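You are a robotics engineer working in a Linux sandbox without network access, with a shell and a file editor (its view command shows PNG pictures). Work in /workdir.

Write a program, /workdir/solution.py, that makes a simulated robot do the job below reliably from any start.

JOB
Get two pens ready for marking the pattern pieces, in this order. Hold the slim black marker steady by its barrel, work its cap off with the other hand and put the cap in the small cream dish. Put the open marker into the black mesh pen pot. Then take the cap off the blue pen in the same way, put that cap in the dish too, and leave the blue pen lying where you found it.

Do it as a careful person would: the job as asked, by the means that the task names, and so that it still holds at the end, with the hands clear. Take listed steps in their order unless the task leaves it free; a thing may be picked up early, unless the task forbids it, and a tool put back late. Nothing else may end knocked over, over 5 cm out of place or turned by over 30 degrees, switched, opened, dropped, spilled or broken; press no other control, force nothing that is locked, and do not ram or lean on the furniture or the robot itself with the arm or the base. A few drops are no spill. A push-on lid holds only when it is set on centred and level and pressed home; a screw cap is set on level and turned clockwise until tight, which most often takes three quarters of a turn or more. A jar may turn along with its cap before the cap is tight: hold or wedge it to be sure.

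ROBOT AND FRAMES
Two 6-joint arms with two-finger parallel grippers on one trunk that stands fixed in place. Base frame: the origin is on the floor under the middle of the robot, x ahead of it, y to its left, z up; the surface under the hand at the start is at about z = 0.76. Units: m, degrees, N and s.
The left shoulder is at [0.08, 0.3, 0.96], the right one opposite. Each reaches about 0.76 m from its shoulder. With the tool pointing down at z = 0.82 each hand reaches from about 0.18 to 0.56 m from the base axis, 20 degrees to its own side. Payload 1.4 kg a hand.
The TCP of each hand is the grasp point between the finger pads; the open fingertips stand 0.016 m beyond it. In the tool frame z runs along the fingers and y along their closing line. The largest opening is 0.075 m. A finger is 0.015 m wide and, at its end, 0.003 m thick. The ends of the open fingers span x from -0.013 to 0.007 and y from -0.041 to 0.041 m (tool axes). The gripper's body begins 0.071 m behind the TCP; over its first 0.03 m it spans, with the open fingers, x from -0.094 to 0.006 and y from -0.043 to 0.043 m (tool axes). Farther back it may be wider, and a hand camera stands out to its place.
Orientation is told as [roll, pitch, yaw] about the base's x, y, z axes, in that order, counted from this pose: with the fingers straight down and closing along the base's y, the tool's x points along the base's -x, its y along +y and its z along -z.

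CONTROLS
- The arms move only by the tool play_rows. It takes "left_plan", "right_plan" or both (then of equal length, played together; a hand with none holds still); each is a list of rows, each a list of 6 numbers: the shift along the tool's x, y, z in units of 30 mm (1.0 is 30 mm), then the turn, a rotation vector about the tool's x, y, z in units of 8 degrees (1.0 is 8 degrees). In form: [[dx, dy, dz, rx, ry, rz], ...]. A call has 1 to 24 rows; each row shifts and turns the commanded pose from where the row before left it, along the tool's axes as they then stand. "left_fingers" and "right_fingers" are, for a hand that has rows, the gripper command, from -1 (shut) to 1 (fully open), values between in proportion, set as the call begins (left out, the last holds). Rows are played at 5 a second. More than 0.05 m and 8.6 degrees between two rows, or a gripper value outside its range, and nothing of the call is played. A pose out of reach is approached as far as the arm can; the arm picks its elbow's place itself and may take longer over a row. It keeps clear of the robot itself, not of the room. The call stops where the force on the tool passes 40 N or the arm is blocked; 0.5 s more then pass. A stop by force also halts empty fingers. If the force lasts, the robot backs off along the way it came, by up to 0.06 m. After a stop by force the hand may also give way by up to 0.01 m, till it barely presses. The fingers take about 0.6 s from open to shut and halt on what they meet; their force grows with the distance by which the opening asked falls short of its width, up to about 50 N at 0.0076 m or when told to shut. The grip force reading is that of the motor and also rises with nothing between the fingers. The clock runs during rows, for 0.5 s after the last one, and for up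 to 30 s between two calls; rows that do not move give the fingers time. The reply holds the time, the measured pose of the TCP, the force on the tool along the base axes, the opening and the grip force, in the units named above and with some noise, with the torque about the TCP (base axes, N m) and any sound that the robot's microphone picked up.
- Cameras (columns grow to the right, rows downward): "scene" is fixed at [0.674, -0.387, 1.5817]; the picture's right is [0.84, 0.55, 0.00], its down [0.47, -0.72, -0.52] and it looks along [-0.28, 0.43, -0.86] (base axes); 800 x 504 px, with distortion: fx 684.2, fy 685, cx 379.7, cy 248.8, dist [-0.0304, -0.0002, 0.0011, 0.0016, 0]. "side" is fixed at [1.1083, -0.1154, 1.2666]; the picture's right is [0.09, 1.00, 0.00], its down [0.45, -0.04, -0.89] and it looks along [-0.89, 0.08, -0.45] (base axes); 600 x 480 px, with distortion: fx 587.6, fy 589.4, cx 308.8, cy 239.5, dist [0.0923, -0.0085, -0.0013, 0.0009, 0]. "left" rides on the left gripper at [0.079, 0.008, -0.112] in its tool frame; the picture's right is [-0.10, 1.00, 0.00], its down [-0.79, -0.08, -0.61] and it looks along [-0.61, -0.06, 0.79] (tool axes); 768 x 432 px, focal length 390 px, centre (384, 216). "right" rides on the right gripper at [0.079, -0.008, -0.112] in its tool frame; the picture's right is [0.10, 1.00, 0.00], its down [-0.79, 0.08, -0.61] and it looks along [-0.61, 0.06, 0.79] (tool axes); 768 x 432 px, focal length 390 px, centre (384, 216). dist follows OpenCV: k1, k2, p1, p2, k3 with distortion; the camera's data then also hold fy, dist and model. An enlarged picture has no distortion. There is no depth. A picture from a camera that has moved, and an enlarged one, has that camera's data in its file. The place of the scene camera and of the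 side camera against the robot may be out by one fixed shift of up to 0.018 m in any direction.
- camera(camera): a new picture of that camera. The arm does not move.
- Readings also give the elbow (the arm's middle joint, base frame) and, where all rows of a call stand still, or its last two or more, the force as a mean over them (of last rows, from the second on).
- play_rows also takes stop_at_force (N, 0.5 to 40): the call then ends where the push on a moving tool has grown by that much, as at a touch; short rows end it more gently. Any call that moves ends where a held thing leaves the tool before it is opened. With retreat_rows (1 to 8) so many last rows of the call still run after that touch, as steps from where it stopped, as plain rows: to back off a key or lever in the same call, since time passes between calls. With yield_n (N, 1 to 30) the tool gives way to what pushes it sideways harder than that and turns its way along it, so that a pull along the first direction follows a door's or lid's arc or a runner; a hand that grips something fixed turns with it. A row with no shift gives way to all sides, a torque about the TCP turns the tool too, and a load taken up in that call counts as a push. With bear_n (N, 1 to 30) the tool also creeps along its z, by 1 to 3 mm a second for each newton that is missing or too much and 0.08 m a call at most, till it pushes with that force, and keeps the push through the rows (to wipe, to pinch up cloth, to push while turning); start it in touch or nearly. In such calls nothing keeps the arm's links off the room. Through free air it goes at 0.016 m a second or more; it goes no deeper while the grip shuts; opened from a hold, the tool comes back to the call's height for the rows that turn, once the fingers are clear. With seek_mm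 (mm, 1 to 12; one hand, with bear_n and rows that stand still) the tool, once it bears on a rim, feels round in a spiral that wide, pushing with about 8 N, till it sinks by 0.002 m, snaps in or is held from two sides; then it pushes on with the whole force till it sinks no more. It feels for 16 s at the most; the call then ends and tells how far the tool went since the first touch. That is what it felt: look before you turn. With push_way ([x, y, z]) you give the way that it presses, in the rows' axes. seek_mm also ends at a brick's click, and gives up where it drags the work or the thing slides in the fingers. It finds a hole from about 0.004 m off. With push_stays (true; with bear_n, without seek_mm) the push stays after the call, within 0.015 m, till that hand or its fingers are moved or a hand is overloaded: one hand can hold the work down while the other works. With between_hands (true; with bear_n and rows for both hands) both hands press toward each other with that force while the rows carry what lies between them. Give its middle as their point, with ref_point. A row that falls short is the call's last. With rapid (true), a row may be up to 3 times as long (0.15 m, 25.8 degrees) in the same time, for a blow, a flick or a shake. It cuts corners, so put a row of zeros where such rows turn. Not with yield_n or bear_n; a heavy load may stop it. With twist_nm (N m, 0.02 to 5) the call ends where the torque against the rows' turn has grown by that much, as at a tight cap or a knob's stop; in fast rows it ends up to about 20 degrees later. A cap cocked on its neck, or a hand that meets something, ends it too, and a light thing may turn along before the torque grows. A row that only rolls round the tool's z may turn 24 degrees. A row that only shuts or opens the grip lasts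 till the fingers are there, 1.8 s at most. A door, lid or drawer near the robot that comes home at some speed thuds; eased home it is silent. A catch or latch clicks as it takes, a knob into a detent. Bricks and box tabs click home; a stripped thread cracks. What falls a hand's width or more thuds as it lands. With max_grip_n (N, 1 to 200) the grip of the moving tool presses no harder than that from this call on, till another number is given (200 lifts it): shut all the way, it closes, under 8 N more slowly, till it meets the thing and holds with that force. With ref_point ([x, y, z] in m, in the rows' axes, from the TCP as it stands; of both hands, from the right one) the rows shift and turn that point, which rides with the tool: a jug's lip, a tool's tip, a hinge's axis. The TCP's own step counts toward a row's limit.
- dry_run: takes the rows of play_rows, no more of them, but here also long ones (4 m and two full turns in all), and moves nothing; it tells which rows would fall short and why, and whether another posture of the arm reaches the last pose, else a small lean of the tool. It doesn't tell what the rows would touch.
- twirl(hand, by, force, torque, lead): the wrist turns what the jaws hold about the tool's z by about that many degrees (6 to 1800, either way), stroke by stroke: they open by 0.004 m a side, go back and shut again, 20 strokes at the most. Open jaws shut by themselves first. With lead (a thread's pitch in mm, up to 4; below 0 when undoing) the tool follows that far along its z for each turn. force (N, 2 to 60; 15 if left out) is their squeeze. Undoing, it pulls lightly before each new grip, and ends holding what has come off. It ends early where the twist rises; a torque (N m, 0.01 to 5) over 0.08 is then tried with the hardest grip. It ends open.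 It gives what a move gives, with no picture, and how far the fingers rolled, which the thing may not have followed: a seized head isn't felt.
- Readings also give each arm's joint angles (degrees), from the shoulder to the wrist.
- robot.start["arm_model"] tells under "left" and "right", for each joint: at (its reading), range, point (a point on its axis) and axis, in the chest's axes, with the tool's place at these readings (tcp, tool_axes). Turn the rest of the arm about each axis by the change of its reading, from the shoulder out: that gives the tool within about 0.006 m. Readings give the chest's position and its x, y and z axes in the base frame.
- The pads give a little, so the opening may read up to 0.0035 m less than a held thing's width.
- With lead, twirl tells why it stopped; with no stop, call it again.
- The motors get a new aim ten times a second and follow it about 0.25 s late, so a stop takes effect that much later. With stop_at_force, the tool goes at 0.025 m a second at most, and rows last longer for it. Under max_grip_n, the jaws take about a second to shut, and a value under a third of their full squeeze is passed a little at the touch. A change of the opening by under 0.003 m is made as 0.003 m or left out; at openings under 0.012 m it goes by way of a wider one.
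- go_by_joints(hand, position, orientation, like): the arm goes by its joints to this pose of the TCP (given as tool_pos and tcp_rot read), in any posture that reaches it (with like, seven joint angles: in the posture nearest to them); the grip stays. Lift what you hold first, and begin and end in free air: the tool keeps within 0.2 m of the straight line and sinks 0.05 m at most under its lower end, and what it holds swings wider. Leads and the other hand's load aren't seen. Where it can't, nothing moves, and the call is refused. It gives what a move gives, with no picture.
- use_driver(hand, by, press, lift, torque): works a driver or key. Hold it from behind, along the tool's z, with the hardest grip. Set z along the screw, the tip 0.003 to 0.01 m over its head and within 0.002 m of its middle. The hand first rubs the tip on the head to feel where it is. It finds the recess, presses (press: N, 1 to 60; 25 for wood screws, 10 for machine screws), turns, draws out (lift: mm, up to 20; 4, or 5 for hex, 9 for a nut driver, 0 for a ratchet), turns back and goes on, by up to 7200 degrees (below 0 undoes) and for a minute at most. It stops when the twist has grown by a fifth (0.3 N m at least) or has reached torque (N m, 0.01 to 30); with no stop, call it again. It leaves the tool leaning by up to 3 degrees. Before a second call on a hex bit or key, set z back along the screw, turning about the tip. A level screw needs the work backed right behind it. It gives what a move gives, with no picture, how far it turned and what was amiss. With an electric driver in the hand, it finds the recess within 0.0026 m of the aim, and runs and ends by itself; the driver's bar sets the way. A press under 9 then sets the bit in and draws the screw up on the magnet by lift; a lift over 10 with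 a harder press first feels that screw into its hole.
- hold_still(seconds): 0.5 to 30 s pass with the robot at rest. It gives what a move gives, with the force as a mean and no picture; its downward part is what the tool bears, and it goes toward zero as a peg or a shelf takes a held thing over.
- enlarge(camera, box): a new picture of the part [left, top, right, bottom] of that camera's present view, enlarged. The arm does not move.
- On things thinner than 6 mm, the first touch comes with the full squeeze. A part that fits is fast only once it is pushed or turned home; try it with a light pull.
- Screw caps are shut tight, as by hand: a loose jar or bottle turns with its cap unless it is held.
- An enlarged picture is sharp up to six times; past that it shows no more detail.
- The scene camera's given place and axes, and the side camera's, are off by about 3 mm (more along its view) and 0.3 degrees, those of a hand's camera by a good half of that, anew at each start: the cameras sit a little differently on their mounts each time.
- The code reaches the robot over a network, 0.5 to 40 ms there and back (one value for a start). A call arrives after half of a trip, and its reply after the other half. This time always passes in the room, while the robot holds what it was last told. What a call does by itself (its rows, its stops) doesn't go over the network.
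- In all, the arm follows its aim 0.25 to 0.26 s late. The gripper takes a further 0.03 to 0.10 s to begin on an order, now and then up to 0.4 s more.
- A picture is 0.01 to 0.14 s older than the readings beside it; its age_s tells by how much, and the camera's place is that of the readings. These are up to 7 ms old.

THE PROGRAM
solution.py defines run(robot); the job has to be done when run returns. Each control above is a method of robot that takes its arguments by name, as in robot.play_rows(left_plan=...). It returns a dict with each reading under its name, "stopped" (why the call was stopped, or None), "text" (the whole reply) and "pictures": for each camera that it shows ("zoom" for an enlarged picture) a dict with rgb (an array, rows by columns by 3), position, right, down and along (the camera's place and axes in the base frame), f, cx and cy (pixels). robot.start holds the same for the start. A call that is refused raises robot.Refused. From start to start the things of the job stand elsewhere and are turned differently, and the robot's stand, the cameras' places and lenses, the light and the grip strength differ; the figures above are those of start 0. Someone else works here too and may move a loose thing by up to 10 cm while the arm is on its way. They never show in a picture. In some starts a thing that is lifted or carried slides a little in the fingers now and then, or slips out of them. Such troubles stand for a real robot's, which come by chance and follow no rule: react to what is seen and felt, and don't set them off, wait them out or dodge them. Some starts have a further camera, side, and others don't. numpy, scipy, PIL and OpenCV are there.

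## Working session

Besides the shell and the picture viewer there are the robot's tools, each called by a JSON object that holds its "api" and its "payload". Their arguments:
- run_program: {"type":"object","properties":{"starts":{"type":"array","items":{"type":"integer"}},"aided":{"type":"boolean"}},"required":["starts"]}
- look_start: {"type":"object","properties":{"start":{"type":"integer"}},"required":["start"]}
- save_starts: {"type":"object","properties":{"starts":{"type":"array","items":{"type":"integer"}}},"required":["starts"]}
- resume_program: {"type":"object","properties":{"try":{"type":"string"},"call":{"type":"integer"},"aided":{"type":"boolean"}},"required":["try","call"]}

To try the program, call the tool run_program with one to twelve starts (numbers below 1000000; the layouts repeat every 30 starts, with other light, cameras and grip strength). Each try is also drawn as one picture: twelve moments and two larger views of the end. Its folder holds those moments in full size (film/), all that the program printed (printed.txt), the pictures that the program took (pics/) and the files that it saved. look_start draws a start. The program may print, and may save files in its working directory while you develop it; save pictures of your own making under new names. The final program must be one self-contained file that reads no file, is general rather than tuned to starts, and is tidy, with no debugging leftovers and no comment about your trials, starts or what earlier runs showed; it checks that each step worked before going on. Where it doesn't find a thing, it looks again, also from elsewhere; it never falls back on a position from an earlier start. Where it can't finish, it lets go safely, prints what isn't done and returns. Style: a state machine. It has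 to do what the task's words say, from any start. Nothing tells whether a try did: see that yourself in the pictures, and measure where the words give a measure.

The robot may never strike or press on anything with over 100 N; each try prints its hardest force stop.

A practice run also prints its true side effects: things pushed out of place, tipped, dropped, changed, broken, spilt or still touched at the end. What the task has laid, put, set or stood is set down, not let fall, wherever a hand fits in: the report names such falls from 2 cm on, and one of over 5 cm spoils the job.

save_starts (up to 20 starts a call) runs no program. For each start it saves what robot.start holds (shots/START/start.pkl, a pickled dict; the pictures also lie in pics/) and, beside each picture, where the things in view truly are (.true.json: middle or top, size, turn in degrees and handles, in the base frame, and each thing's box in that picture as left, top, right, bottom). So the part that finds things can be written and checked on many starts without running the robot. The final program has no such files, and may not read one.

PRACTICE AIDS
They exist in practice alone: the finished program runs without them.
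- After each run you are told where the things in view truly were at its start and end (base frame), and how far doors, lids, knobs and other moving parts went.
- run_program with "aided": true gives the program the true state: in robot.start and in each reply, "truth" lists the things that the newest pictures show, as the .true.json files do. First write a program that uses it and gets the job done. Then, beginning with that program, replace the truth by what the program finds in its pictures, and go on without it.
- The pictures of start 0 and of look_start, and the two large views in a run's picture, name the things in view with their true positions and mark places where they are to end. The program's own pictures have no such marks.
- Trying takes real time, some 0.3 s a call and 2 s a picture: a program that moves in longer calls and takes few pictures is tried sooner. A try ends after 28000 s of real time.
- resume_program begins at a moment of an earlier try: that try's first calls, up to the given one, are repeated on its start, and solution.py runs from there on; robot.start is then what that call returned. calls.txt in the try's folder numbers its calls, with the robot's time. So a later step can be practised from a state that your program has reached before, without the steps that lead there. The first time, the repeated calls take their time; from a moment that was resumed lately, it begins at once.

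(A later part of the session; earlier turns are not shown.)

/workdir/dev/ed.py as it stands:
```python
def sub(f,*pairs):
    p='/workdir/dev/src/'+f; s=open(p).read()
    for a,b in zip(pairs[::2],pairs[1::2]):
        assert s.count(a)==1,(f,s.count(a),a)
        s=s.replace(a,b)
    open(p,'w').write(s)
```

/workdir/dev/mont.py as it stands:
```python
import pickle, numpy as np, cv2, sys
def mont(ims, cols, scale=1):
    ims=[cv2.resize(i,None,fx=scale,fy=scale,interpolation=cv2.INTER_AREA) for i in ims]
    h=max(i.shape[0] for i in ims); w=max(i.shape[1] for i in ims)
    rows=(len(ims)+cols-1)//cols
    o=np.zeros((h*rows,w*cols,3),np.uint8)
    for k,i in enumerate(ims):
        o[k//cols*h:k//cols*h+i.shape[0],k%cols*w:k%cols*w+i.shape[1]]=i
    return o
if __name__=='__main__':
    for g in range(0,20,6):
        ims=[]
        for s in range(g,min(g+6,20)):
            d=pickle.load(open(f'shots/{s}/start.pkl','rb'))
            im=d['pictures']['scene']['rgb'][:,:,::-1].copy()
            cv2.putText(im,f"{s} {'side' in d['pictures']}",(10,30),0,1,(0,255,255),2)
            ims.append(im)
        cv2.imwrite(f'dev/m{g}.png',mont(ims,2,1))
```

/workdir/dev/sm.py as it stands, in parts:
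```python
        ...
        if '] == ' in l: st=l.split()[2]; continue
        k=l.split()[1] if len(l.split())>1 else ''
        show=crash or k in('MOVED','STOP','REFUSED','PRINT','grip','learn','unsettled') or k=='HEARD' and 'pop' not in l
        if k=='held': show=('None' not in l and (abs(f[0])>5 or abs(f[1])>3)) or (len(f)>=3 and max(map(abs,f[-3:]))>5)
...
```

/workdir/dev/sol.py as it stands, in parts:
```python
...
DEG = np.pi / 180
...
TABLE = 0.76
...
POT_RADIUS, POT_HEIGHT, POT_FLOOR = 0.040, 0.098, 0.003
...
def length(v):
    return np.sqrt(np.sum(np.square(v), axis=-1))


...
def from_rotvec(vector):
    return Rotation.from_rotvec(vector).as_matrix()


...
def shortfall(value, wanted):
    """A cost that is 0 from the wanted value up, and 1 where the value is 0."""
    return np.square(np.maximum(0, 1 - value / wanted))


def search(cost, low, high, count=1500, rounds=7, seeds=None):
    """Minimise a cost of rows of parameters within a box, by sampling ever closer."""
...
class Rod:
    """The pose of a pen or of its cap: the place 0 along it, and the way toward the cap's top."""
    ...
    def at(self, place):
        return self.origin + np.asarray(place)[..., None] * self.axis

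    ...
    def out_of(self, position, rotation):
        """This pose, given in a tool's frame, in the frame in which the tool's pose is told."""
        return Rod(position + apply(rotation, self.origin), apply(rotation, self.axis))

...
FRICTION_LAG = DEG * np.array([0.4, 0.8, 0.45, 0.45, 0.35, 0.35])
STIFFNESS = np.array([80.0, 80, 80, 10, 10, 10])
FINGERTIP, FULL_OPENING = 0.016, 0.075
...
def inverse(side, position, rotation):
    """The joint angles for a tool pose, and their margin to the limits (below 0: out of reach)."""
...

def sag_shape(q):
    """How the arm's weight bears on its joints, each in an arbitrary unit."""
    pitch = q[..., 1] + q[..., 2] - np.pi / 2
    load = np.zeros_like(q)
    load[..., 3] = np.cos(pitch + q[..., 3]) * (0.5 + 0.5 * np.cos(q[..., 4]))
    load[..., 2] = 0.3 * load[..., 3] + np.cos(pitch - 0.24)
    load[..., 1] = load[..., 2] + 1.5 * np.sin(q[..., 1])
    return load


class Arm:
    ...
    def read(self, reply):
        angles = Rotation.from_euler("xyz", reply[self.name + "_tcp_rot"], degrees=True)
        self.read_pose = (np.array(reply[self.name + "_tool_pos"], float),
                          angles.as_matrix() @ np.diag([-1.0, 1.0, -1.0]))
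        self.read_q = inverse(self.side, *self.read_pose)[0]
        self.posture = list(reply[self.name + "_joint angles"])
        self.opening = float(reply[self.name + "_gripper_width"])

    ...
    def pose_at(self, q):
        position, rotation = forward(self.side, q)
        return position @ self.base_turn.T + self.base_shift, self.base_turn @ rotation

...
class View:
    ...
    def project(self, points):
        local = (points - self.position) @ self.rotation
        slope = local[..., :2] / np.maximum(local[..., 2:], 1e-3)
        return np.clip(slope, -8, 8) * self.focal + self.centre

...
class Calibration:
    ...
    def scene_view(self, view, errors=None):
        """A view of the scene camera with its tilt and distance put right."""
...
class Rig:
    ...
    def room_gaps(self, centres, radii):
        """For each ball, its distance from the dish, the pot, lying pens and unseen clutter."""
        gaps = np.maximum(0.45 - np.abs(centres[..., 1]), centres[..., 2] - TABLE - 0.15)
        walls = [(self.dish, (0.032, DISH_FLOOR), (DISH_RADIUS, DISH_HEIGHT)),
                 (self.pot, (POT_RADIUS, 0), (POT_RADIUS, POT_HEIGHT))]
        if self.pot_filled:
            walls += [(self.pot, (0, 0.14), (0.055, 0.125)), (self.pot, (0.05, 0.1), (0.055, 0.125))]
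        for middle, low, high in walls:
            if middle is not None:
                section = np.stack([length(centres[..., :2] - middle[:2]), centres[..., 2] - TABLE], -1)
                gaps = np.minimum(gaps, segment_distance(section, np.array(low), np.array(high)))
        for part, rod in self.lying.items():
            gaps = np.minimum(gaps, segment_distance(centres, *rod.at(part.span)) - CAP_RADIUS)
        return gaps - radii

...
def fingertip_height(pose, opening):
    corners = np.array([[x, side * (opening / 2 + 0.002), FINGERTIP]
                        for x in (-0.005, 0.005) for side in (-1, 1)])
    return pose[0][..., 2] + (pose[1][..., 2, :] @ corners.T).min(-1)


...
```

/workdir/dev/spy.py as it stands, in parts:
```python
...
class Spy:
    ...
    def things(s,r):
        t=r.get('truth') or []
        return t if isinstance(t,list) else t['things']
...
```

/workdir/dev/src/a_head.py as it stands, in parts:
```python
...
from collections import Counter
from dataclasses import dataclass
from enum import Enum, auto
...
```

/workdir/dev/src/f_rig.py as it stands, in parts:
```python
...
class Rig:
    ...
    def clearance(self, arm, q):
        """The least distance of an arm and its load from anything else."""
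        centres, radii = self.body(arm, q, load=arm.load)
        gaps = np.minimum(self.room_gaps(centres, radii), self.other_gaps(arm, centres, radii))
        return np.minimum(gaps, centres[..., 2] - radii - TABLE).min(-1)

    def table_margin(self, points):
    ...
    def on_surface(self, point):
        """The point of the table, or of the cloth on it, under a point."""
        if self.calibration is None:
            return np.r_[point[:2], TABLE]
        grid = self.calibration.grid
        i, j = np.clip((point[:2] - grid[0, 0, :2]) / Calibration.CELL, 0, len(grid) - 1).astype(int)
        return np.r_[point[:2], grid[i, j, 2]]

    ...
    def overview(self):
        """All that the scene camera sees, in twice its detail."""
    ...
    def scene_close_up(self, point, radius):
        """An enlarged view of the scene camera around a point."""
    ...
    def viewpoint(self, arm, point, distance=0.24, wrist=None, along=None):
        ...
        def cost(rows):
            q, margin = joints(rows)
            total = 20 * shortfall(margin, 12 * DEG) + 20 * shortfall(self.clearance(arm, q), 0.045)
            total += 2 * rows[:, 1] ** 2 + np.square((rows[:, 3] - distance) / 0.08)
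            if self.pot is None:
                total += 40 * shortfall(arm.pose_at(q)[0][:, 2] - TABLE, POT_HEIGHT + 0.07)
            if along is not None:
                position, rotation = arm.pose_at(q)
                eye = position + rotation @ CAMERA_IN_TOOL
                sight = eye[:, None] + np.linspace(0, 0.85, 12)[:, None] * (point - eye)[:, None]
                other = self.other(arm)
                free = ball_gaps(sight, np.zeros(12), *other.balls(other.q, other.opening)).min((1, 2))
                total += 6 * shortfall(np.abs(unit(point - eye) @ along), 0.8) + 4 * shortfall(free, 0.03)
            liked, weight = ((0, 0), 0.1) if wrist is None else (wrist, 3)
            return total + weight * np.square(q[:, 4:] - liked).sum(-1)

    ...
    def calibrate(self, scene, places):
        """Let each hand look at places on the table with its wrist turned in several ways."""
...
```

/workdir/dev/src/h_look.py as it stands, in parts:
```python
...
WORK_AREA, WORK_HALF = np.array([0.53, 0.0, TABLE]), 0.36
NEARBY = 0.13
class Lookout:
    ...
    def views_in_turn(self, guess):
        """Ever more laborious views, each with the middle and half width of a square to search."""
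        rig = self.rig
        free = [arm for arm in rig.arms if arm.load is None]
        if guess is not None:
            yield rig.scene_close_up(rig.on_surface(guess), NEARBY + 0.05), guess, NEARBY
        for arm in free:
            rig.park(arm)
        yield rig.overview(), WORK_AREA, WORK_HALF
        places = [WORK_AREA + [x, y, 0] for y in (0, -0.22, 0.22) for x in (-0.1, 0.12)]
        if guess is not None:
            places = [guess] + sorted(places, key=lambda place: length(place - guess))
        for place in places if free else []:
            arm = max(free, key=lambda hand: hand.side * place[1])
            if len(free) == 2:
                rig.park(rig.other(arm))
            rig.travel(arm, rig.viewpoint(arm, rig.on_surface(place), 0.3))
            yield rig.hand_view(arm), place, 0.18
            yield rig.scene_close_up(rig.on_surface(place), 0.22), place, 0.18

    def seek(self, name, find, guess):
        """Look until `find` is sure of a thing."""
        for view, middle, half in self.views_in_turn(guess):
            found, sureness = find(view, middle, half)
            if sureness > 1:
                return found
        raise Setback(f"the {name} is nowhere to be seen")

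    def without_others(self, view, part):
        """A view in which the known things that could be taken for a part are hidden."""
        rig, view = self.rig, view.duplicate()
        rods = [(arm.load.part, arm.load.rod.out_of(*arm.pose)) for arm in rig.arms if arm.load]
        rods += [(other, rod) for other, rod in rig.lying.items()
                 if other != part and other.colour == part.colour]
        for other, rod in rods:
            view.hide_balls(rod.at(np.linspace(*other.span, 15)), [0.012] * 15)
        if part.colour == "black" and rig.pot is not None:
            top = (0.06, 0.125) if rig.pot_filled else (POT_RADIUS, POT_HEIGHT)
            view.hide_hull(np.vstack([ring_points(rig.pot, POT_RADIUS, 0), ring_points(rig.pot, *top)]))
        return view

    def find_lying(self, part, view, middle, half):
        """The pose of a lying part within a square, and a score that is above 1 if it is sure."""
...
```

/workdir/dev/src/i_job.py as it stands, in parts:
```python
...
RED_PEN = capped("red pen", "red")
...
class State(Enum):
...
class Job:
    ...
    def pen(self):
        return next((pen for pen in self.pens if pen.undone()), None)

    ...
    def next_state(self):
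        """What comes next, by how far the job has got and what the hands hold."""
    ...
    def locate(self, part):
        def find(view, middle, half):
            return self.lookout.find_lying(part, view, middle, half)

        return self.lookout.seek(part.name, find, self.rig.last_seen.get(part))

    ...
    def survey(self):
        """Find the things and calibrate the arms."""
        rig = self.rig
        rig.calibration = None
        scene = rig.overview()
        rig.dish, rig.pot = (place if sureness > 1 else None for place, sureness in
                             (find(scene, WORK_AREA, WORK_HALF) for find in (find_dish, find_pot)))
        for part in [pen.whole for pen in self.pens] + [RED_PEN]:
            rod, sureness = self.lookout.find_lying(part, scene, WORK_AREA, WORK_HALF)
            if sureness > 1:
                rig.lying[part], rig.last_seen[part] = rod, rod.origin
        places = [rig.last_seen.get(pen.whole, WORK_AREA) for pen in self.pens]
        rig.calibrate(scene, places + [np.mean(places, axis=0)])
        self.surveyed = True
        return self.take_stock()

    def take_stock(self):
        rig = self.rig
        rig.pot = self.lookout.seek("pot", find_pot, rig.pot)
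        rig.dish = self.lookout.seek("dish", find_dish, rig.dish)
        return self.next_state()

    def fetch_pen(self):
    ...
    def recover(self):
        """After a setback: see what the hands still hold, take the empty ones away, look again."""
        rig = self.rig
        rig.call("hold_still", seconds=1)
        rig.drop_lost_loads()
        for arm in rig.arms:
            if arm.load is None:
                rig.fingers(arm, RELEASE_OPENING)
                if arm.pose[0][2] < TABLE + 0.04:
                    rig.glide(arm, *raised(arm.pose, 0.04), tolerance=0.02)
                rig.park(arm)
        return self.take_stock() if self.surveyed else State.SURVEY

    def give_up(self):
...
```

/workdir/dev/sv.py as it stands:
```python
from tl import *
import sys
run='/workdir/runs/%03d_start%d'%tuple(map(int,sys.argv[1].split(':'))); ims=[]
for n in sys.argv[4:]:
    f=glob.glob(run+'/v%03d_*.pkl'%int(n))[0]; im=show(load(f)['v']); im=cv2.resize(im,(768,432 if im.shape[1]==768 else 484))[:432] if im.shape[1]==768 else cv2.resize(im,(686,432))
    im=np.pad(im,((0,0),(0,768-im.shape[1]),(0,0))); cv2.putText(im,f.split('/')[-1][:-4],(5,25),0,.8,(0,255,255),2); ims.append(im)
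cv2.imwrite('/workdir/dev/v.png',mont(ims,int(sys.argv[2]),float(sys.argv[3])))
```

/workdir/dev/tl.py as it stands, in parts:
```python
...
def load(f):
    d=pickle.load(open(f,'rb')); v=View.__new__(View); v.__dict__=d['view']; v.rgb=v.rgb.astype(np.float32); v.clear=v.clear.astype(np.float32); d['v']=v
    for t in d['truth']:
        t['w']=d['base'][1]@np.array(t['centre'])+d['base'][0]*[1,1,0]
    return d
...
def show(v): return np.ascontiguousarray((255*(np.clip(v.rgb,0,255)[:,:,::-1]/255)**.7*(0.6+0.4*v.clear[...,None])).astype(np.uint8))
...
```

```bash
cd /workdir/dev; cat > e1.py <<'E'
from ed import sub
sub('b_arm.py',
'STIFFNESS = np','MOST_LEAD = DEG * np.array([1, 2.5, 2.5, 2.2, 1.2, 1.2])\nSTIFFNESS = np',
'''def sag_shape(q):''','''def trunk_distance(points):
    """The distance of points from the robot's shelf, its mast and the feet of its arms."""
    distance = length(points - np.clip(points, [-0.1, -0.43, 0], [0.165, 0.43, 0.864]))
    for x, y, top, radius in ((-0.02, 0, 2, 0.03), (0.06, 0.3, 0.94, 0.05), (0.06, -0.3, 0.94, 0.05)):
        distance = np.minimum(distance, length(points - np.clip(points, [x, y, 0], [x, y, top])) - radius)
    return distance


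def sag_shape(q):''')
sub('f_rig.py',
'''        """For each ball, its distance from the dish, the pot, lying pens and unseen clutter."""
        gaps = np.maximum(0.45 - np.abs(centres[..., 1]), centres[..., 2] - TABLE - 0.15)
''','''        """For each ball, its distance from the trunk, the dish, the pot, lying pens and the
        clutter at the sides."""
        gaps = np.maximum(0.45 - np.abs(centres[..., 1]), centres[..., 2] - TABLE - 0.15)
        gaps = np.minimum(gaps, trunk_distance(centres - np.mean([arm.base_shift for arm in self.arms], 0)))
''')
E
python e1.py
cat > lint.py <<'E'
import ast,builtins,sys,dis,types,re
src=open('/workdir/dev/sol.py').read()
import sol
def walk(c):
    for i in dis.get_instructions(c):
        if i.opname=='LOAD_GLOBAL' and not hasattr(sol,i.argval) and not hasattr(builtins,i.argval): print('UNDEFINED',i.argval,c.co_name)
    for k in c.co_consts:
        if isinstance(k,types.CodeType): walk(k)
walk(compile(src,'sol','exec'))
T=ast.parse(src)
defs={n.name for n in ast.walk(T) if isinstance(n,(ast.FunctionDef,ast.ClassDef))}|{n.attr for n in ast.walk(T) if isinstance(n,ast.Attribute) and isinstance(n.ctx,ast.Store)}
consts={n.id for n in ast.walk(T) if isinstance(n,ast.Name) and isinstance(n.ctx,ast.Store)}
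for n in ast.walk(T):
    if isinstance(n,ast.Attribute) and n.attr not in defs|consts and re.search(r'(^|\.)(self|rig|arm|pen|lookout|planner|other|view|load|part|rod|calibration|State)$',ast.unparse(n.value)): print('ATTR?',ast.unparse(n),n.lineno)
for d in defs|{c for c in consts if c.isupper()}:
    if len(re.findall(r'\b%s\b'%d,src,re.I))<2: print('UNUSED',d)
E
echo 'cd /workdir/dev; cat src/*.py > sol.py; python lint.py' > build.sh; sh build.sh
python - <<'E'
s=open('/workdir/dev/sm.py').read()
s=s.replace("show=crash or","show=crash and ('sol.py' in l or 'Error' in l) or").replace("        k=l.split()","        l=l.replace('File \"/workdir/dev/','')\n        k=l.split()")
open('/workdir/dev/sm.py','w').write(s)
E
cat > t11.py <<'E'
from tl import *
for d_ in sorted(glob.glob('/workdir/runs/012_*')):
    o=[]
    for f in sorted(glob.glob(d_+'/v0[0-3]*_[lr]*.pkl')):
        d=load(f); a=d['arms']['left' if 'left' in f else 'right']; o.append(round(1000*(fingertip_height(a['pose'],.03)-TABLE)))
    print(d_[-8:],o)
E
python t11.py; head -1 ../runs/012_start4/dbg.txt; grep -h "find black" ../runs/01[02]_*/dbg.txt | awk '{printf "%s ",$5}'
```

```text
_start11 [107, 107, 84, 93, 100, 129, 134, 97]
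_start12 [97, 106, 106, 92, 103, 86, 78, 109, 86]
_start13 [90, 110, 110, 95, 104, 98, 86, 87]
_start14 [104, 84, 89, 95, 100, 94, 85, 95]
2_start4 [105, 132, 135, 97, 118, 100, 99, 103]
2_start7 [109, 123, 128, 97, 99, 142, 88, 100]
2_start8 [100, 83, 79, 87, 107, 86, 85, 101]
2_start9 [103, 94, 133, 124, 100, 117, 116, 97]
[0] cwd /workdir/runs/012_start4
1.26 1.46 1.38 1.45 1.26 1.47 1.38 1.47 1.44 1.60 1.18 0.97 0.98 1.50 1.56 1.61 1.28 1.51 1.31 1.29 1.39 1.54 1.38 1.47 1.46 1.52 1.42 1.45 0.96 1.03 
```

```bash
cd /workdir/dev; cat > e1.py <<'E'
from ed import sub
sub('f_rig.py',
'''        """The least distance of an arm and its load from anything else."""
''','''        """The least distance of an arm and its load from anything else. As long as the pot's
        place is not known, it may stand anywhere."""
''',
'''        return np.minimum(gaps, centres[..., 2] - radii - TABLE).min(-1)
''','''        floor = TABLE + (0.9 * POT_HEIGHT if self.pot is None else 0)
        return np.minimum(gaps, centres[..., 2] - radii - floor).min(-1)
''',
'''            if self.pot is None:
                total += 40 * shortfall(arm.pose_at(q)[0][:, 2] - TABLE, POT_HEIGHT + 0.07)
''','')
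sub('i_job.py',
'''        """Find the things and calibrate the arms."""
        rig = self.rig
        rig.calibration = None
        scene = rig.overview()
        rig.dish, rig.pot = (place if sureness > 1 else None for place, sureness in
                             (find(scene, WORK_AREA, WORK_HALF) for find in (find_dish, find_pot)))
        for part in [pen.whole for pen in self.pens] + [RED_PEN]:
            rod, sureness = self.lookout.find_lying(part, scene, WORK_AREA, WORK_HALF)
            if sureness > 1:
                rig.lying[part], rig.last_seen[part] = rod, rod.origin
        places = [rig.last_seen.get(pen.whole, WORK_AREA) for pen in self.pens]
        rig.calibrate(scene, places + [np.mean(places, axis=0)])
        self.surveyed = True
        return self.take_stock()

    def take_stock(self):
        rig = self.rig
        rig.pot = self.lookout.seek("pot", find_pot, rig.pot)
        rig.dish = self.lookout.seek("dish", find_dish, rig.dish)
        return self.next_state()
''','''        """Calibrate the arms near the pens, and find the things."""
        rig, lookout = self.rig, self.lookout
        rig.calibration = None
        scene = rig.overview()
        found = [lookout.find_lying(pen.whole, scene, WORK_AREA, WORK_HALF) for pen in self.pens]
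        places = [rod.origin if sureness > 0.85 else WORK_AREA for rod, sureness in found]
        rig.calibrate(scene, places + [np.mean(places, axis=0)])
        lookout.seek_vessels()
        for part in [pen.whole for pen in self.pens] + [RED_PEN]:
            rod, sureness = lookout.find_lying(part, rig.calibration.scene_view(scene), WORK_AREA, WORK_HALF)
            if sureness > 0.85:
                rig.lying[part], rig.last_seen[part] = rod, rod.origin
        self.surveyed = True
        return self.next_state()
''',
'''        return self.take_stock() if self.surveyed else State.SURVEY
''','''        if not self.surveyed:
            return State.SURVEY
        self.lookout.seek_vessels()
        return self.next_state()
''')
sub('h_look.py',
'''    def without_others(''','''    def seek_vessels(self):
        self.rig.pot = self.seek("pot", find_pot, self.rig.pot)
        self.rig.dish = self.seek("dish", find_dish, self.rig.dish)

    def without_others(''',
'''        if guess is not None:
            yield rig.scene_close_up(rig.on_surface(guess), NEARBY + 0.05), guess, NEARBY
''','''        middle, half = (WORK_AREA, 0.25) if guess is None else (guess, NEARBY)
        yield rig.scene_close_up(rig.on_surface(middle), half + 0.05), middle, half
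''')
E
python e1.py; sh build.sh; python sv.py 12:9 2 1 5 40; grep -h "find red" ../runs/01[02]_*/dbg.txt | awk '{printf "%s ",$5}'
```

```text
2.19 2.26 1.98 1.87 1.95 1.83 2.41 1.97 1.60 1.94 1.87 2.18 1.14 0.21 
```

View /workdir/dev/v.png

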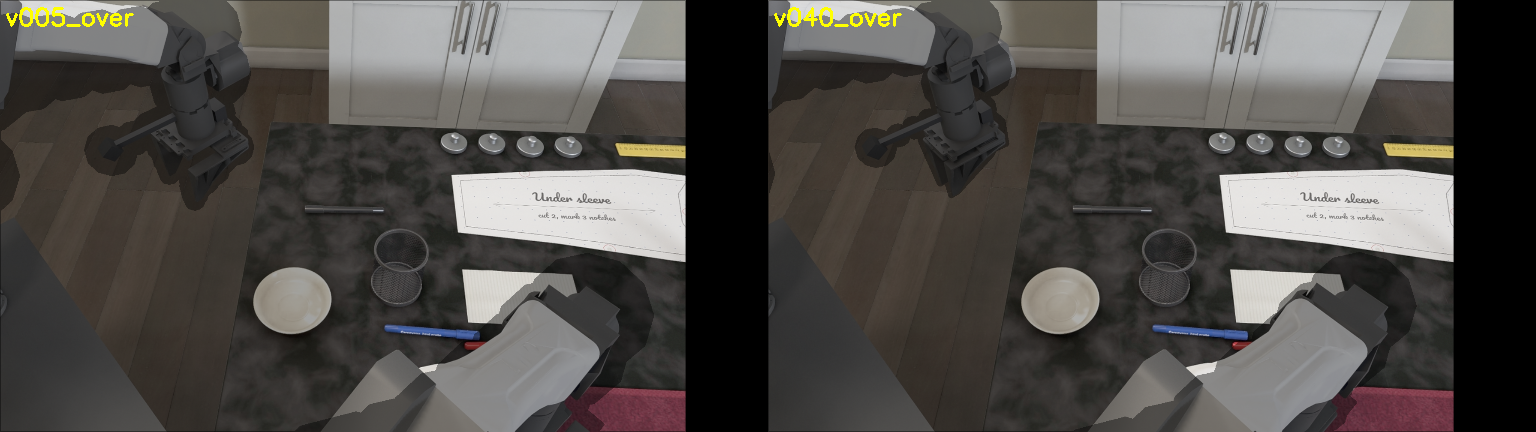

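```bash
cd /workdir/dev; cat > e1.py <<'E'
from ed import sub
sub('i_job.py',
'''        found = [lookout.find_lying(pen.whole, scene, WORK_AREA, WORK_HALF) for pen in self.pens]
        places = [rod.origin if sureness > 0.85 else WORK_AREA for rod, sureness in found]
''','''        for part in [pen.whole for pen in self.pens] + [RED_PEN]:
            rod, sureness = lookout.find_lying(part, scene, WORK_AREA, WORK_HALF)
            if sureness > 0.85:
                rig.last_seen[part] = rod.origin
        places = [rig.last_seen.get(pen.whole, WORK_AREA) for pen in self.pens]
''',
'''        for part in [pen.whole for pen in self.pens] + [RED_PEN]:
            rod, sureness = lookout.find_lying(part, rig.calibration.scene_view(scene), WORK_AREA, WORK_HALF)
            if sureness > 0.85:
                rig.lying[part], rig.last_seen[part] = rod, rod.origin
''','''        for part in (self.pens[1].whole, RED_PEN):
            with suppress(Setback):
                rig.lying[part] = self.locate(part)
''')
sub('a_head.py','from dataclasses','from contextlib import suppress\nfrom dataclasses')
E
python e1.py; sh build.sh
```

```text
(no output)
```

{"api": "run_program", "payload": {"starts": [4,9], "aided": true}}

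```text
start 4: the program ran to its end; ended at 437 s after 266 calls; force stops 0; side effects: none; picture: runs/013_start4/film.png
truly, at the start (base frame, m): pattern marker middle [0.516, 0.116, 0.766], turned -135.0 degrees; button dish middle [0.383, 0.03, 0.776], turned -164.0 degrees; pen pot middle [0.48, -0.074, 0.809], turned -37.0 degrees; blue fabric pen middle [0.442, -0.149, 0.766], turned -135.0 degrees; red fabric pen middle [0.515, -0.245, 0.766], turned -128.0 degrees; pen cap middle [0.481, -0.191, 0.766], turned -135.0 degrees; pen cap middle [0.559, -0.283, 0.766], turned -128.0 degrees; pen cap middle [0.473, 0.155, 0.766], turned -135.0 degrees; pocket welt piece middle [0.601, -0.205, 0.761], its own corners [[0.573, -0.106, 0.76], [0.502, -0.177, 0.76], [0.629, -0.304, 0.761], [0.7, -0.233, 0.76]], 100% lying open; steam iron middle [0.141, -0.614, 0.829], turned 164.0 degrees
truly, at the end (base frame, m): pattern marker middle [0.478, -0.072, 0.82], turned -143.0 degrees; button dish middle [0.384, 0.032, 0.776], turned -164.0 degrees; pen pot middle [0.482, -0.074, 0.809], turned -37.0 degrees; blue fabric pen middle [0.44, -0.147, 0.765], turned -133.0 degrees; red fabric pen middle [0.515, -0.245, 0.766], turned -128.0 degrees; pen cap middle [0.559, -0.283, 0.766], turned -128.0 degrees; pocket welt piece middle [0.601, -0.205, 0.761], its own corners [[0.573, -0.106, 0.76], [0.502, -0.177, 0.76], [0.629, -0.304, 0.761], [0.7, -0.233, 0.76]], 100% lying open; pen cap middle [0.386, 0.041, 0.773], turned 71.0 degrees; pen cap middle [0.381, 0.014, 0.773], turned 77.0 degrees; steam iron middle [0.141, -0.614, 0.829], turned 164.0 degrees; pattern weight middle [0.795, 0.103, 0.775], turned -135.0 degrees
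truly, parts that move: steam slider slides from 0 (shut) to 10 (open) mm: 0 at the start, 0 to 0 on the way, 0 at the end; fill flap turns from 0 (shut) to 120 (open) degrees: -0 at the start, -0 to -0 on the way, -0 at the end; spray button slides from 0 (shut) to 5 (open) mm: -0 at the start, -0 to -0 on the way, -0 at the end; steam shot button slides from 0 (shut) to 5 (open) mm: -0 at the start, -0 to -0 on the way, -0 at the end; heat dial turns from 0 (shut) to 270 (open) degrees: 0 at the start, 0 to 0 on the way, 0 at the end
Setback in POT_BARREL: the marker did not come to hang over the pot
Setback in FETCH_PEN: the blue pen lies otherwise than before
The job is done.

start 9: the program ran to its end; ended at 424 s after 259 calls; force stops 0; side effects: none; picture: runs/013_start9/film.png
truly, at the start (base frame, m): pattern marker middle [0.622, 0.152, 0.766], turned -135.0 degrees; button dish middle [0.42, 0.058, 0.776], turned -103.0 degrees; pen pot middle [0.573, -0.019, 0.809], turned 47.0 degrees; blue fabric pen middle [0.548, -0.113, 0.766], turned -135.0 degrees; pen cap middle [0.579, 0.191, 0.766], turned -135.0 degrees; pen cap middle [0.587, -0.156, 0.766], turned -135.0 degrees; red fabric pen middle [0.621, -0.209, 0.766], turned -128.0 degrees; pen cap middle [0.665, -0.247, 0.766], turned -128.0 degrees; pocket welt piece middle [0.707, -0.17, 0.761], its own corners [[0.679, -0.071, 0.76], [0.608, -0.141, 0.76], [0.735, -0.269, 0.761], [0.806, -0.198, 0.76]], 100% lying open; interfacing offcut middle [0.579, -0.599, 0.766], its own corners [[0.573, -0.562, 0.766], [0.519, -0.618, 0.767], [0.595, -0.625, 0.766], [0.655, -0.61, 0.766]], 100% lying open
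truly, at the end (base frame, m): pattern marker middle [0.569, -0.017, 0.82], turned -86.0 degrees; button dish middle [0.421, 0.061, 0.776], turned -104.0 degrees; pen pot middle [0.574, -0.019, 0.809], turned 47.0 degrees; blue fabric pen middle [0.55, -0.112, 0.765], turned -137.0 degrees; pen cap middle [0.421, 0.067, 0.773], turned 74.0 degrees; red fabric pen middle [0.621, -0.209, 0.766], turned -128.0 degrees; pen cap middle [0.413, 0.039, 0.773], turned -90.0 degrees; pen cap middle [0.665, -0.247, 0.766], turned -128.0 degrees; pocket welt piece middle [0.707, -0.17, 0.761], its own corners [[0.679, -0.071, 0.76], [0.608, -0.141, 0.76], [0.735, -0.269, 0.761], [0.806, -0.198, 0.76]], 100% lying open; interfacing offcut middle [0.579, -0.599, 0.766], its own corners [[0.573, -0.562, 0.766], [0.519, -0.618, 0.767], [0.595, -0.625, 0.766], [0.655, -0.61, 0.766]], 100% lying open
truly, parts that move: spray button slides from 0 (shut) to 5 (open) mm: -0 at the start, -0 to -0 on the way, -0 at the end; steam slider slides from 0 (shut) to 10 (open) mm: 0 at the start, 0 to 0 on the way, 0 at the end; fill flap turns from 0 (shut) to 120 (open) degrees: -0 at the start, -0 to -0 on the way, -0 at the end; heat dial turns from 0 (shut) to 270 (open) degrees: 0 at the start, 0 to 0 on the way, 0 at the end
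The job is done.
```

```bash
cd /workdir/dev; python sm.py 13
```

```text
##### 013_start4
  FETCH_PEN [38] grip left (0.06, 0.062) 0
  JOIN_HANDS [65] held slide -4.9 pivot -13.9 err [ 1.2 -1.5 15.3]
  JOIN_HANDS [69] held slide 3.4 pivot 3.0 err [2.4 2.9 8.7]
  JOIN_HANDS [74] held slide -1.5 pivot 10.8 err [-1.4 2. -0.7]
  POT_BARREL [124] held slide 3.5 pivot -0.8 err [ 4.1 -0.7 6. ]
  POT_BARREL [131] held slide -0.9 pivot -0.1 err [3. 1. 6.8]
  POT_BARREL [138] PRINT Setback in POT_BARREL: the marker did not come to hang over the pot
  FETCH_PEN [158] grip right (-0.028, -0.048) 0
  FETCH_PEN [164] again blue pen [ 12.1 -13.3]
  FETCH_PEN [164] PRINT Setback in FETCH_PEN: the blue pen lies otherwise than before
  FETCH_PEN [171] grip right (-0.028, -0.048) 0
  JOIN_HANDS [213] unsettled left [ 1.9 -1.7 2.9] tol 1.5
  CHECK_ALL [266] PRINT The job is done.
##### 013_start9
  SURVEY [5] find black marker 0.96 [-3.3 -4.3 -0.1]
  SURVEY [5] find red pen 0.21 [-11.8 142.9 -0.1]
  SURVEY [37] find red pen 0.00 None
  SURVEY [42] find red pen 0.63 [-49.8 144. -5.1]
  SURVEY [45] find red pen 0.24 [150.1 -43.3 -0.1]
  SURVEY [46] find red pen 0.00 None
  SURVEY [49] find red pen 0.00 None
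  SURVEY [50] find red pen 0.00 None
  FETCH_PEN [55] grip left (0.06, 0.062) 0
  FETCH_PEN [72] unsettled left [0.9 0.3 3.4] tol 1.5
  FETCH_PEN [82] unsettled left [-0.3 -1.4 -2. ] tol 1.0
  FETCH_PEN [84] shut left 0.0117 tips 3.0 shift [ 2. -1.5 0. ]
  POT_BARREL [142] in pot 0.55
  FETCH_PEN [149] grip right (-0.028, -0.048) 3
  FETCH_PEN [159] learn right change [ 0. -0.1 -0.1] resid [-0.8 -2.7 -1.6]
  FETCH_PEN [161] again red pen [ 9. -7.3]
  JOIN_HANDS [178] meet 12.5 [ 17. 33. 137. -53. 43. -76.] [483. -82. 846.] [ 0.8 0. -0.6]
  DISH_CAP [207] in dish black None
  RETURN_BAR [236] learn right failed
  CHECK_ALL [244] in pot 0.53
  CHECK_ALL [249] in pot 0.43
  CHECK_ALL [259] PRINT The job is done.
```

```bash
cd /workdir/dev; sed -n '/JOIN_HANDS/,/PULL/p' ../runs/013_start4/dbg.txt | head -9; sed -n '/POT_BARREL/,/JOIN/p' ../runs/013_start4/dbg.txt | grep -v option; grep "in pot" ../runs/013_start9/dbg.txt; python sv.py 13:4 2 1 64 153 162 163; ls -l --time-style=full-iso ../runs/013_start4/job* | awk '{print $7,$9}' | cut -c1-8,38-
```

```text
[63] == JOIN_HANDS 96s
[65]   held slide -4.9 pivot -13.9 err [ 1.2 -1.5 15.3]
[65]   meet 5.3 [-41.  49.  78.  58. -51.  36.] [293. -48. 837.] [0.7 0.  0.7]
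[69]   held slide 3.4 pivot 3.0 err [2.4 2.9 8.7]
[74]   held slide -1.5 pivot 10.8 err [-1.4  2.  -0.7]
[79]   held slide 0.1 pivot 0.1 err [-0.8  2.8 -0.4]
[82]   shut right 0.0093 tips 58.9 shift [ 1.3  0.9 -0.4]
[82] == PULL_CAP 128s
[196] == JOIN_HANDS 324s
[104] == POT_BARREL 154s
[109]   held slide 4.8 pivot 0.1 err [2.2 1.2 4.1]
[109]   goal_plan 0.0 [29. 29. 97. 19.  0. -0.]
[117]   held slide -0.6 pivot -0.1 err [2.4 0.2 2.8]
[117]   goal_plan 0.0 [ 29.  17. 132. -27.   0.   0.]
[124]   held slide 3.5 pivot -0.8 err [ 4.1 -0.7  6. ]
[124]   goal_plan 0.4 [30. 30. 96. 21. -0.  0.]
[131]   held slide -0.9 pivot -0.1 err [3.  1.  6.8]
[131]   goal_plan 0.1 [ 29.  17. 131. -25.   1.   1.]
[138]   held slide -2.0 pivot 0.5 err [ 1.9 -0.8  3.9]
[138] PRINT Setback in POT_BARREL: the marker did not come to hang over the pot
[138] == RECOVER 215s
[143] == POT_BARREL 223s
[148]   held slide 1.2 pivot -0.6 err [ 3.9 -0.7  4.2]
[148]   goal_plan 0.0 [ 30.  17. 131. -25.  -0.   0.]
[151]   let go open black marker ends z [140.4   8.6]
[157]   in pot 0.65
[157] == FETCH_PEN 247s
[158]   find blue pen 1.92 [ 1.4 -0.3 -0.1]
[158]   grip right (-0.028, -0.048) 0
[164]   again blue pen [ 12.1 -13.3]
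[164] PRINT Setback in FETCH_PEN: the blue pen lies otherwise than before
[164] == RECOVER 269s
[170] == FETCH_PEN 280s
[171]   find blue pen 1.97 [ 1.4 -0.5 -0.1]
[171]   grip right (-0.028, -0.048) 0
[177]   again blue pen [-0.1  0.1]
[182]   again blue pen [-0.1 -0.5]
[182]   again red pen [0.3 0.2]
[191]   again blue pen [0.  0.3]
[195]   shut right 0.0087 tips 0.5 shift [ 0.5 -0.6 -0.1]
[196] == JOIN_HANDS 324s
[142]   in pot 0.55
[147]   in pot 0.68
[244]   in pot 0.53
[249]   in pot 0.43
[255]   in pot 0.66
05:16:38/job037.pkl
05:17:27/job063.pkl
05:18:32/job082.pkl
05:18:42/job088.pkl
05:19:34/job104.pkl
05:22:08/job138.pkl
05:22:36/job143.pkl
05:23:50/job157.pkl
05:24:47/job164.pkl
05:25:07/job170.pkl
05:26:50/job196.pkl
05:28:27/job215.pkl
05:28:39/job220.pkl
05:30:06/job237.pkl
05:32:02/job257.pklTraceback (most recent call last):
  File "/workdir/dev/sv.py", line 5, in <module>
    f=glob.glob(run+'/v%03d_*.pkl'%int(n))[0]; im=show(load(f)['v']); im=cv2.resize(im,(768,432 if im.shape[1]==768 else 484))[:432] if im.shape[1]==768 else cv2.resize(im,(686,432))
      ~~~~~~~~~~~~~~~~~~~~~~~~~~~~~~~~~~~~^^^
IndexError: list index out of range
```

View /workdir/dev/v.png

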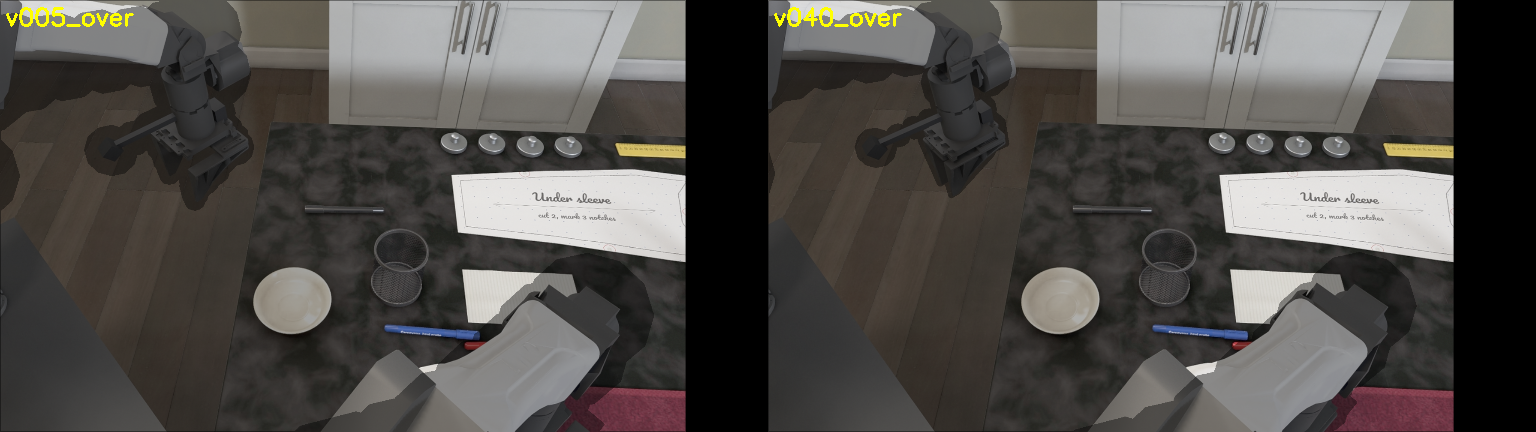

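```bash
cd /workdir/dev; cat > sv.py <<'E'
from tl import *
import sys
ims=[]
for a in sys.argv[3:]:
    if ':' in a: run='/workdir/runs/%03d_start%d'%tuple(map(int,a.split(':'))); continue
    f=min(glob.glob(run+'/v*.pkl'),key=lambda f:abs(int(f.split('/')[-1][1:4])-int(a))); d=load(f); im=show(d['v'])
    for A in d['arms'].values():
        if A['load']:
            for u in d['v'].project(Rod(*A['load'][2:4]).out_of(*A['pose']).at(A['load'][1])): cv2.circle(im,(int(u[0]),int(u[1])),2,(0,255,0),-1)
    im=im if im.shape[1]==768 else cv2.resize(im,(686,432))
    im=np.pad(im[:432],((0,0),(0,768-im.shape[1]),(0,0))); cv2.putText(im,f[14:-4],(5,25),0,.7,(0,255,255),2); ims.append(im)
cv2.imwrite('/workdir/dev/v.png',mont(ims,int(sys.argv[1]),float(sys.argv[2])))
E
python sv.py 2 1 13:4 64 162 13:9 159 141 247 236
```

```text
(no output)
```

View /workdir/dev/v.png

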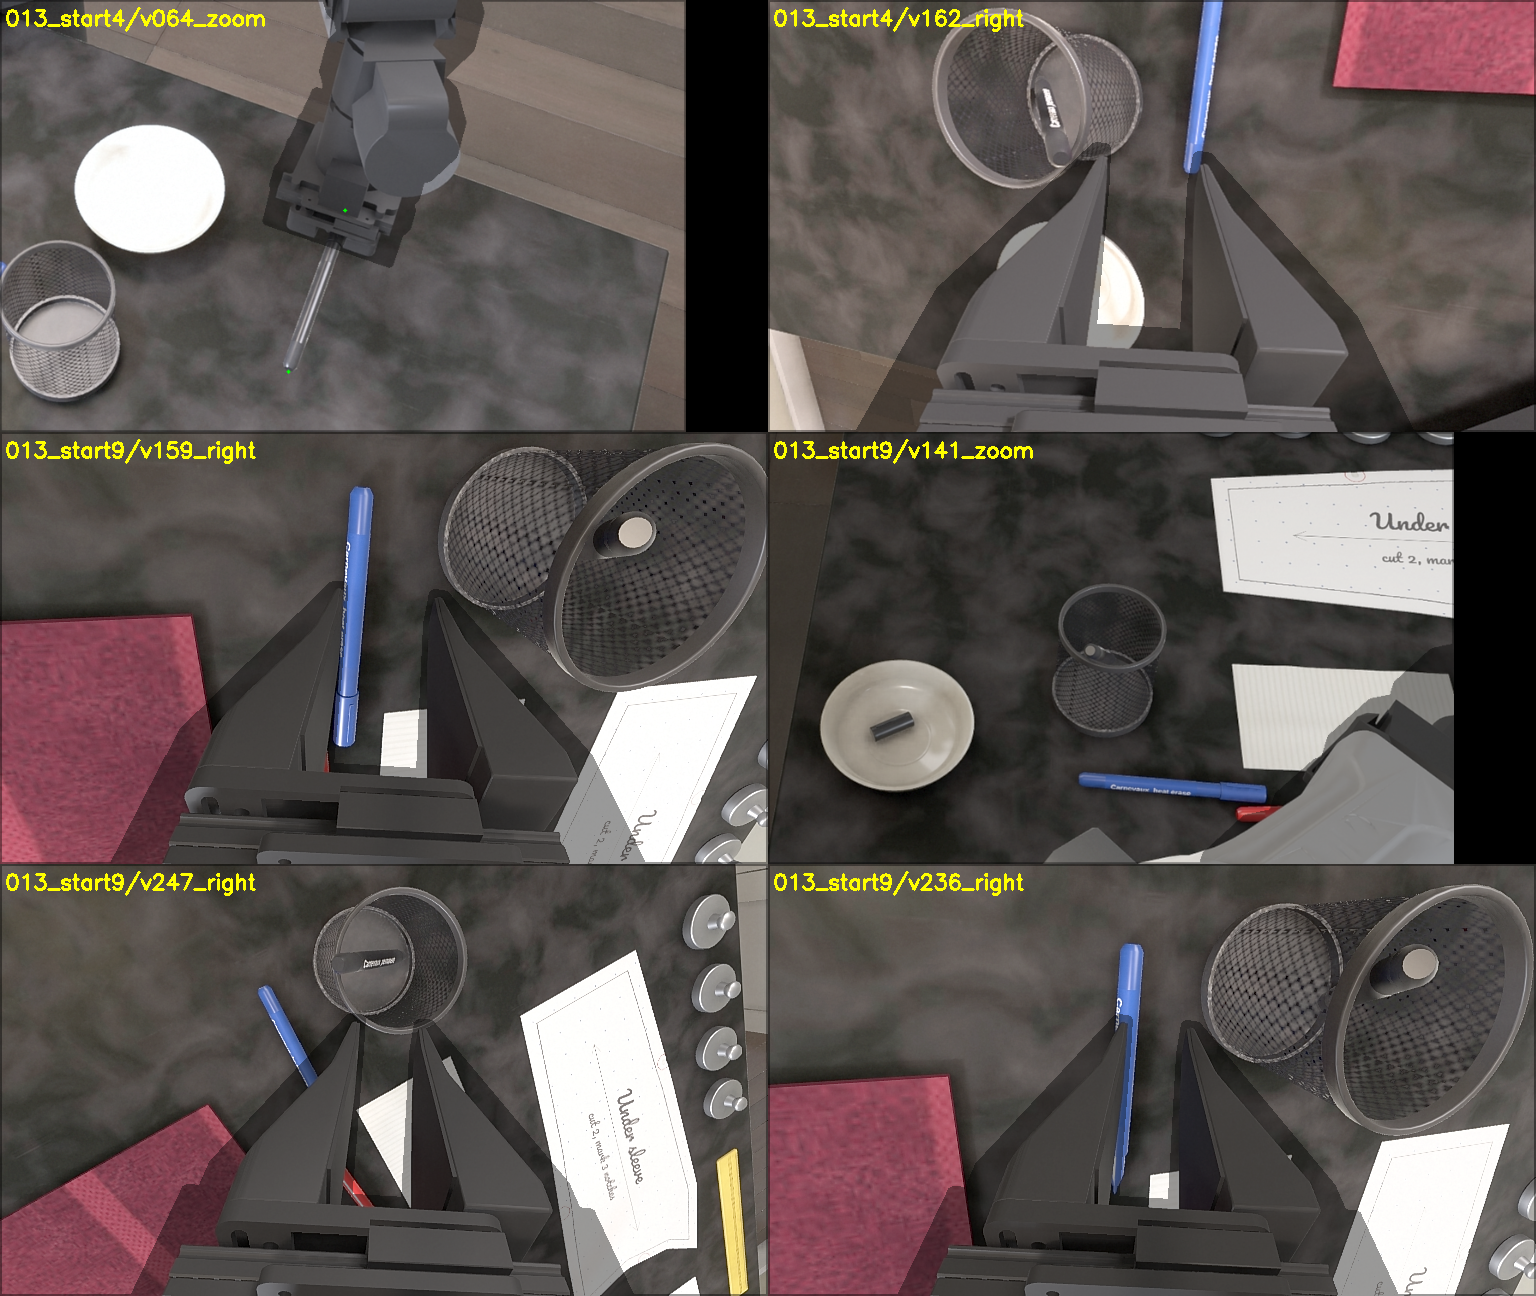

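```bash
cd /workdir/dev; cat > t15.py <<'E'
from tl import *
def pose(r,h): return np.array(r[h+'_tool_pos']),Rotation.from_euler('xyz',r[h+'_tcp_rot'],degrees=True).as_matrix()@np.diag([-1.,1,-1])
def trace(run):
  log=pickle.load(open(f'/workdir/runs/{run}/log.pkl','rb')); cmd={}
  for n,name,k,r in log:
    if 'left_tool_pos' not in r: continue
    if not cmd: cmd={h:pose(r,h) for h in('left','right')}
    for h in('left','right'):
        if name=='play_rows' and h+'_plan' in k:
            p,R=cmd[h]
            for row in k[h+'_plan']:
                p=p+R@np.array(row[:3])*.03; R=R@from_rotvec(np.array(row[3:])*8*DEG)
            cmd[h]=p,R
        if name=='go_by_joints' and k['hand']==h: cmd[h]=np.array(k['position']),Rotation.from_euler('xyz',k['orientation'],degrees=True).as_matrix()@np.diag([-1.,1,-1])
    yield n,name,k,r,{h:(np.degrees(inverse(s,*cmd[h])[0]),np.degrees(inverse(s,*pose(r,h))[0])) for h,s in(('left',1),('right',-1))}
if __name__=='__main__':
  np.set_printoptions(precision=2); h=sys.argv[2]; ref=None
  for n,name,k,r,Q in trace(sys.argv[1]):
    if int(sys.argv[3])<=n<=int(sys.argv[4]) and h+'_plan' in k:
        if len(k[h+'_plan'])>1 or ref is None: ref=Q[h][1]; print('new',ref)
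        print(n,'cmd',Q[h][0]-ref,'meas',Q[h][1]-ref,(1000*pose(r,h)[0]).round(1))
E
python t15.py 013_start9 left 67 84
```

```text
new [-10.02  59.36  58.15  45.27 -11.87  32.27]
68 cmd [-0.52  0.48  0.87 -0.56  0.15 -0.19] meas [0. 0. 0. 0. 0. 0.] [578.1 197.1 792.8]
69 cmd [-0.8   0.39  1.38 -0.82  0.15 -0.37] meas [-0.31  0.2   0.53 -0.37 -0.   -0.22] [575.6 194.5 788.7]
70 cmd [-0.76  0.1   1.36 -0.72  0.15 -0.33] meas [-0.42  0.21  0.5  -0.14  0.05 -0.28] [574.6 193.8 788.6]
71 cmd [-0.59 -0.28  1.37 -0.84  0.07 -0.19] meas [-0.32  0.15  0.49 -0.   -0.06 -0.17] [574.4 194.5 789.1]
72 cmd [-0.5  -0.62  1.39 -1.1   0.13 -0.13] meas [-0.26  0.03  0.85 -0.65  0.01 -0.2 ] [575.7 195.  788.8]
new [-10.29  59.51  59.03  44.48 -11.85  32.06]
77 cmd [-0.23 -0.77  0.5  -0.3   0.11  0.07] meas [0. 0. 0. 0. 0. 0.] [575.8 194.9 787.7]
new [-10.27  60.26  60.46  41.89 -11.99  32.  ]
78 cmd [-0.13  1.09 -0.08 -0.23 -0.21 -0.01] meas [0. 0. 0. 0. 0. 0.] [576.5 194.5 775.7]
79 cmd [-0.07  1.62 -0.54 -0.13 -0.32 -0.02] meas [ 0.07  0.05 -0.05  0.01 -0.02  0.07] [576.7 195.1 775.5]
80 cmd [-0.09  2.09 -0.95 -0.05 -0.43 -0.14] meas [ 0.01  0.17 -0.27  0.19  0.05  0.02] [576.7 194.7 775.4]
81 cmd [-0.03  2.45 -1.15 -0.15 -0.61 -0.23] meas [ 0.17  0.72 -1.35  1.15 -0.26  0.08] [576.9 195.3 775.2]
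82 cmd [-0.19  2.25 -0.24 -1.21 -0.49 -0.38] meas [ 0.14  0.73 -1.37  1.16 -0.25  0.04] [576.9 195.  775.2]
new [-10.23  60.96  59.28  42.27 -12.21  31.55]
83 cmd [-0.22  1.56  0.94 -1.59 -0.27  0.06] meas [0. 0. 0. 0. 0. 0.] [578.8 193.5 775.1]
new [-10.18  60.73  59.73  41.83 -12.24  31.55]
84 cmd [-0.27  1.78  0.5  -1.15 -0.23  0.06] meas [0. 0. 0. 0. 0. 0.] [579.  193.8 775.2]
```

```bash
cd /workdir/runs; for d in 009_* 010_* 013_*; do echo $d $(grep shut $d/dbg.txt | awk '$6<10{printf "%s %s %s | ",$3,$4,$6}'); done; cd ../dev; python sv.py 2 1 13:9 74 85 94 95; grep -A6 "== JOIN" ../runs/013_start9/dbg.txt | head -8
```

```text
009_start0 left 0.0117 1.4 | left 0.0091 1.0 |
010_start1 left 0.0117 0.4 | left 0.0091 1.7 |
010_start10 left 0.0116 1.4 | right 0.0092 0.7 |
010_start2 left 0.0117 0.7 | right 0.0088 1.3 |
010_start4 left 0.0116 1.9 | right 0.0089 0.3 |
010_start5 left 0.0115 -0.8 | left 0.009 1.4 |
010_start6 left 0.0115 0.5 | right 0.009 1.1 |
013_start4 left 0.0116 1.8 | right 0.0087 0.5 |
013_start9 left 0.0117 3.0 | right 0.009 1.0 |
[85] == JOIN_HANDS 129s
[87]   held slide -0.1 pivot 0.2 err [ 0.  -0.8 -0.3]
[87]   meet 6.2 [-26.  56.  74.  44. -63.  -1.] [393. -19. 844.] [0.8 0.  0.6]
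[91]   held slide -0.7 pivot -0.8 err [-1.3  3.   0. ]
[97]   held slide -0.4 pivot 0.1 err [-2.4  3.1  1.2]
[100]   shut right 0.0094 tips 46.2 shift [-0.5  1.3 -1.1]
[100] == PULL_CAP 153s
--
```

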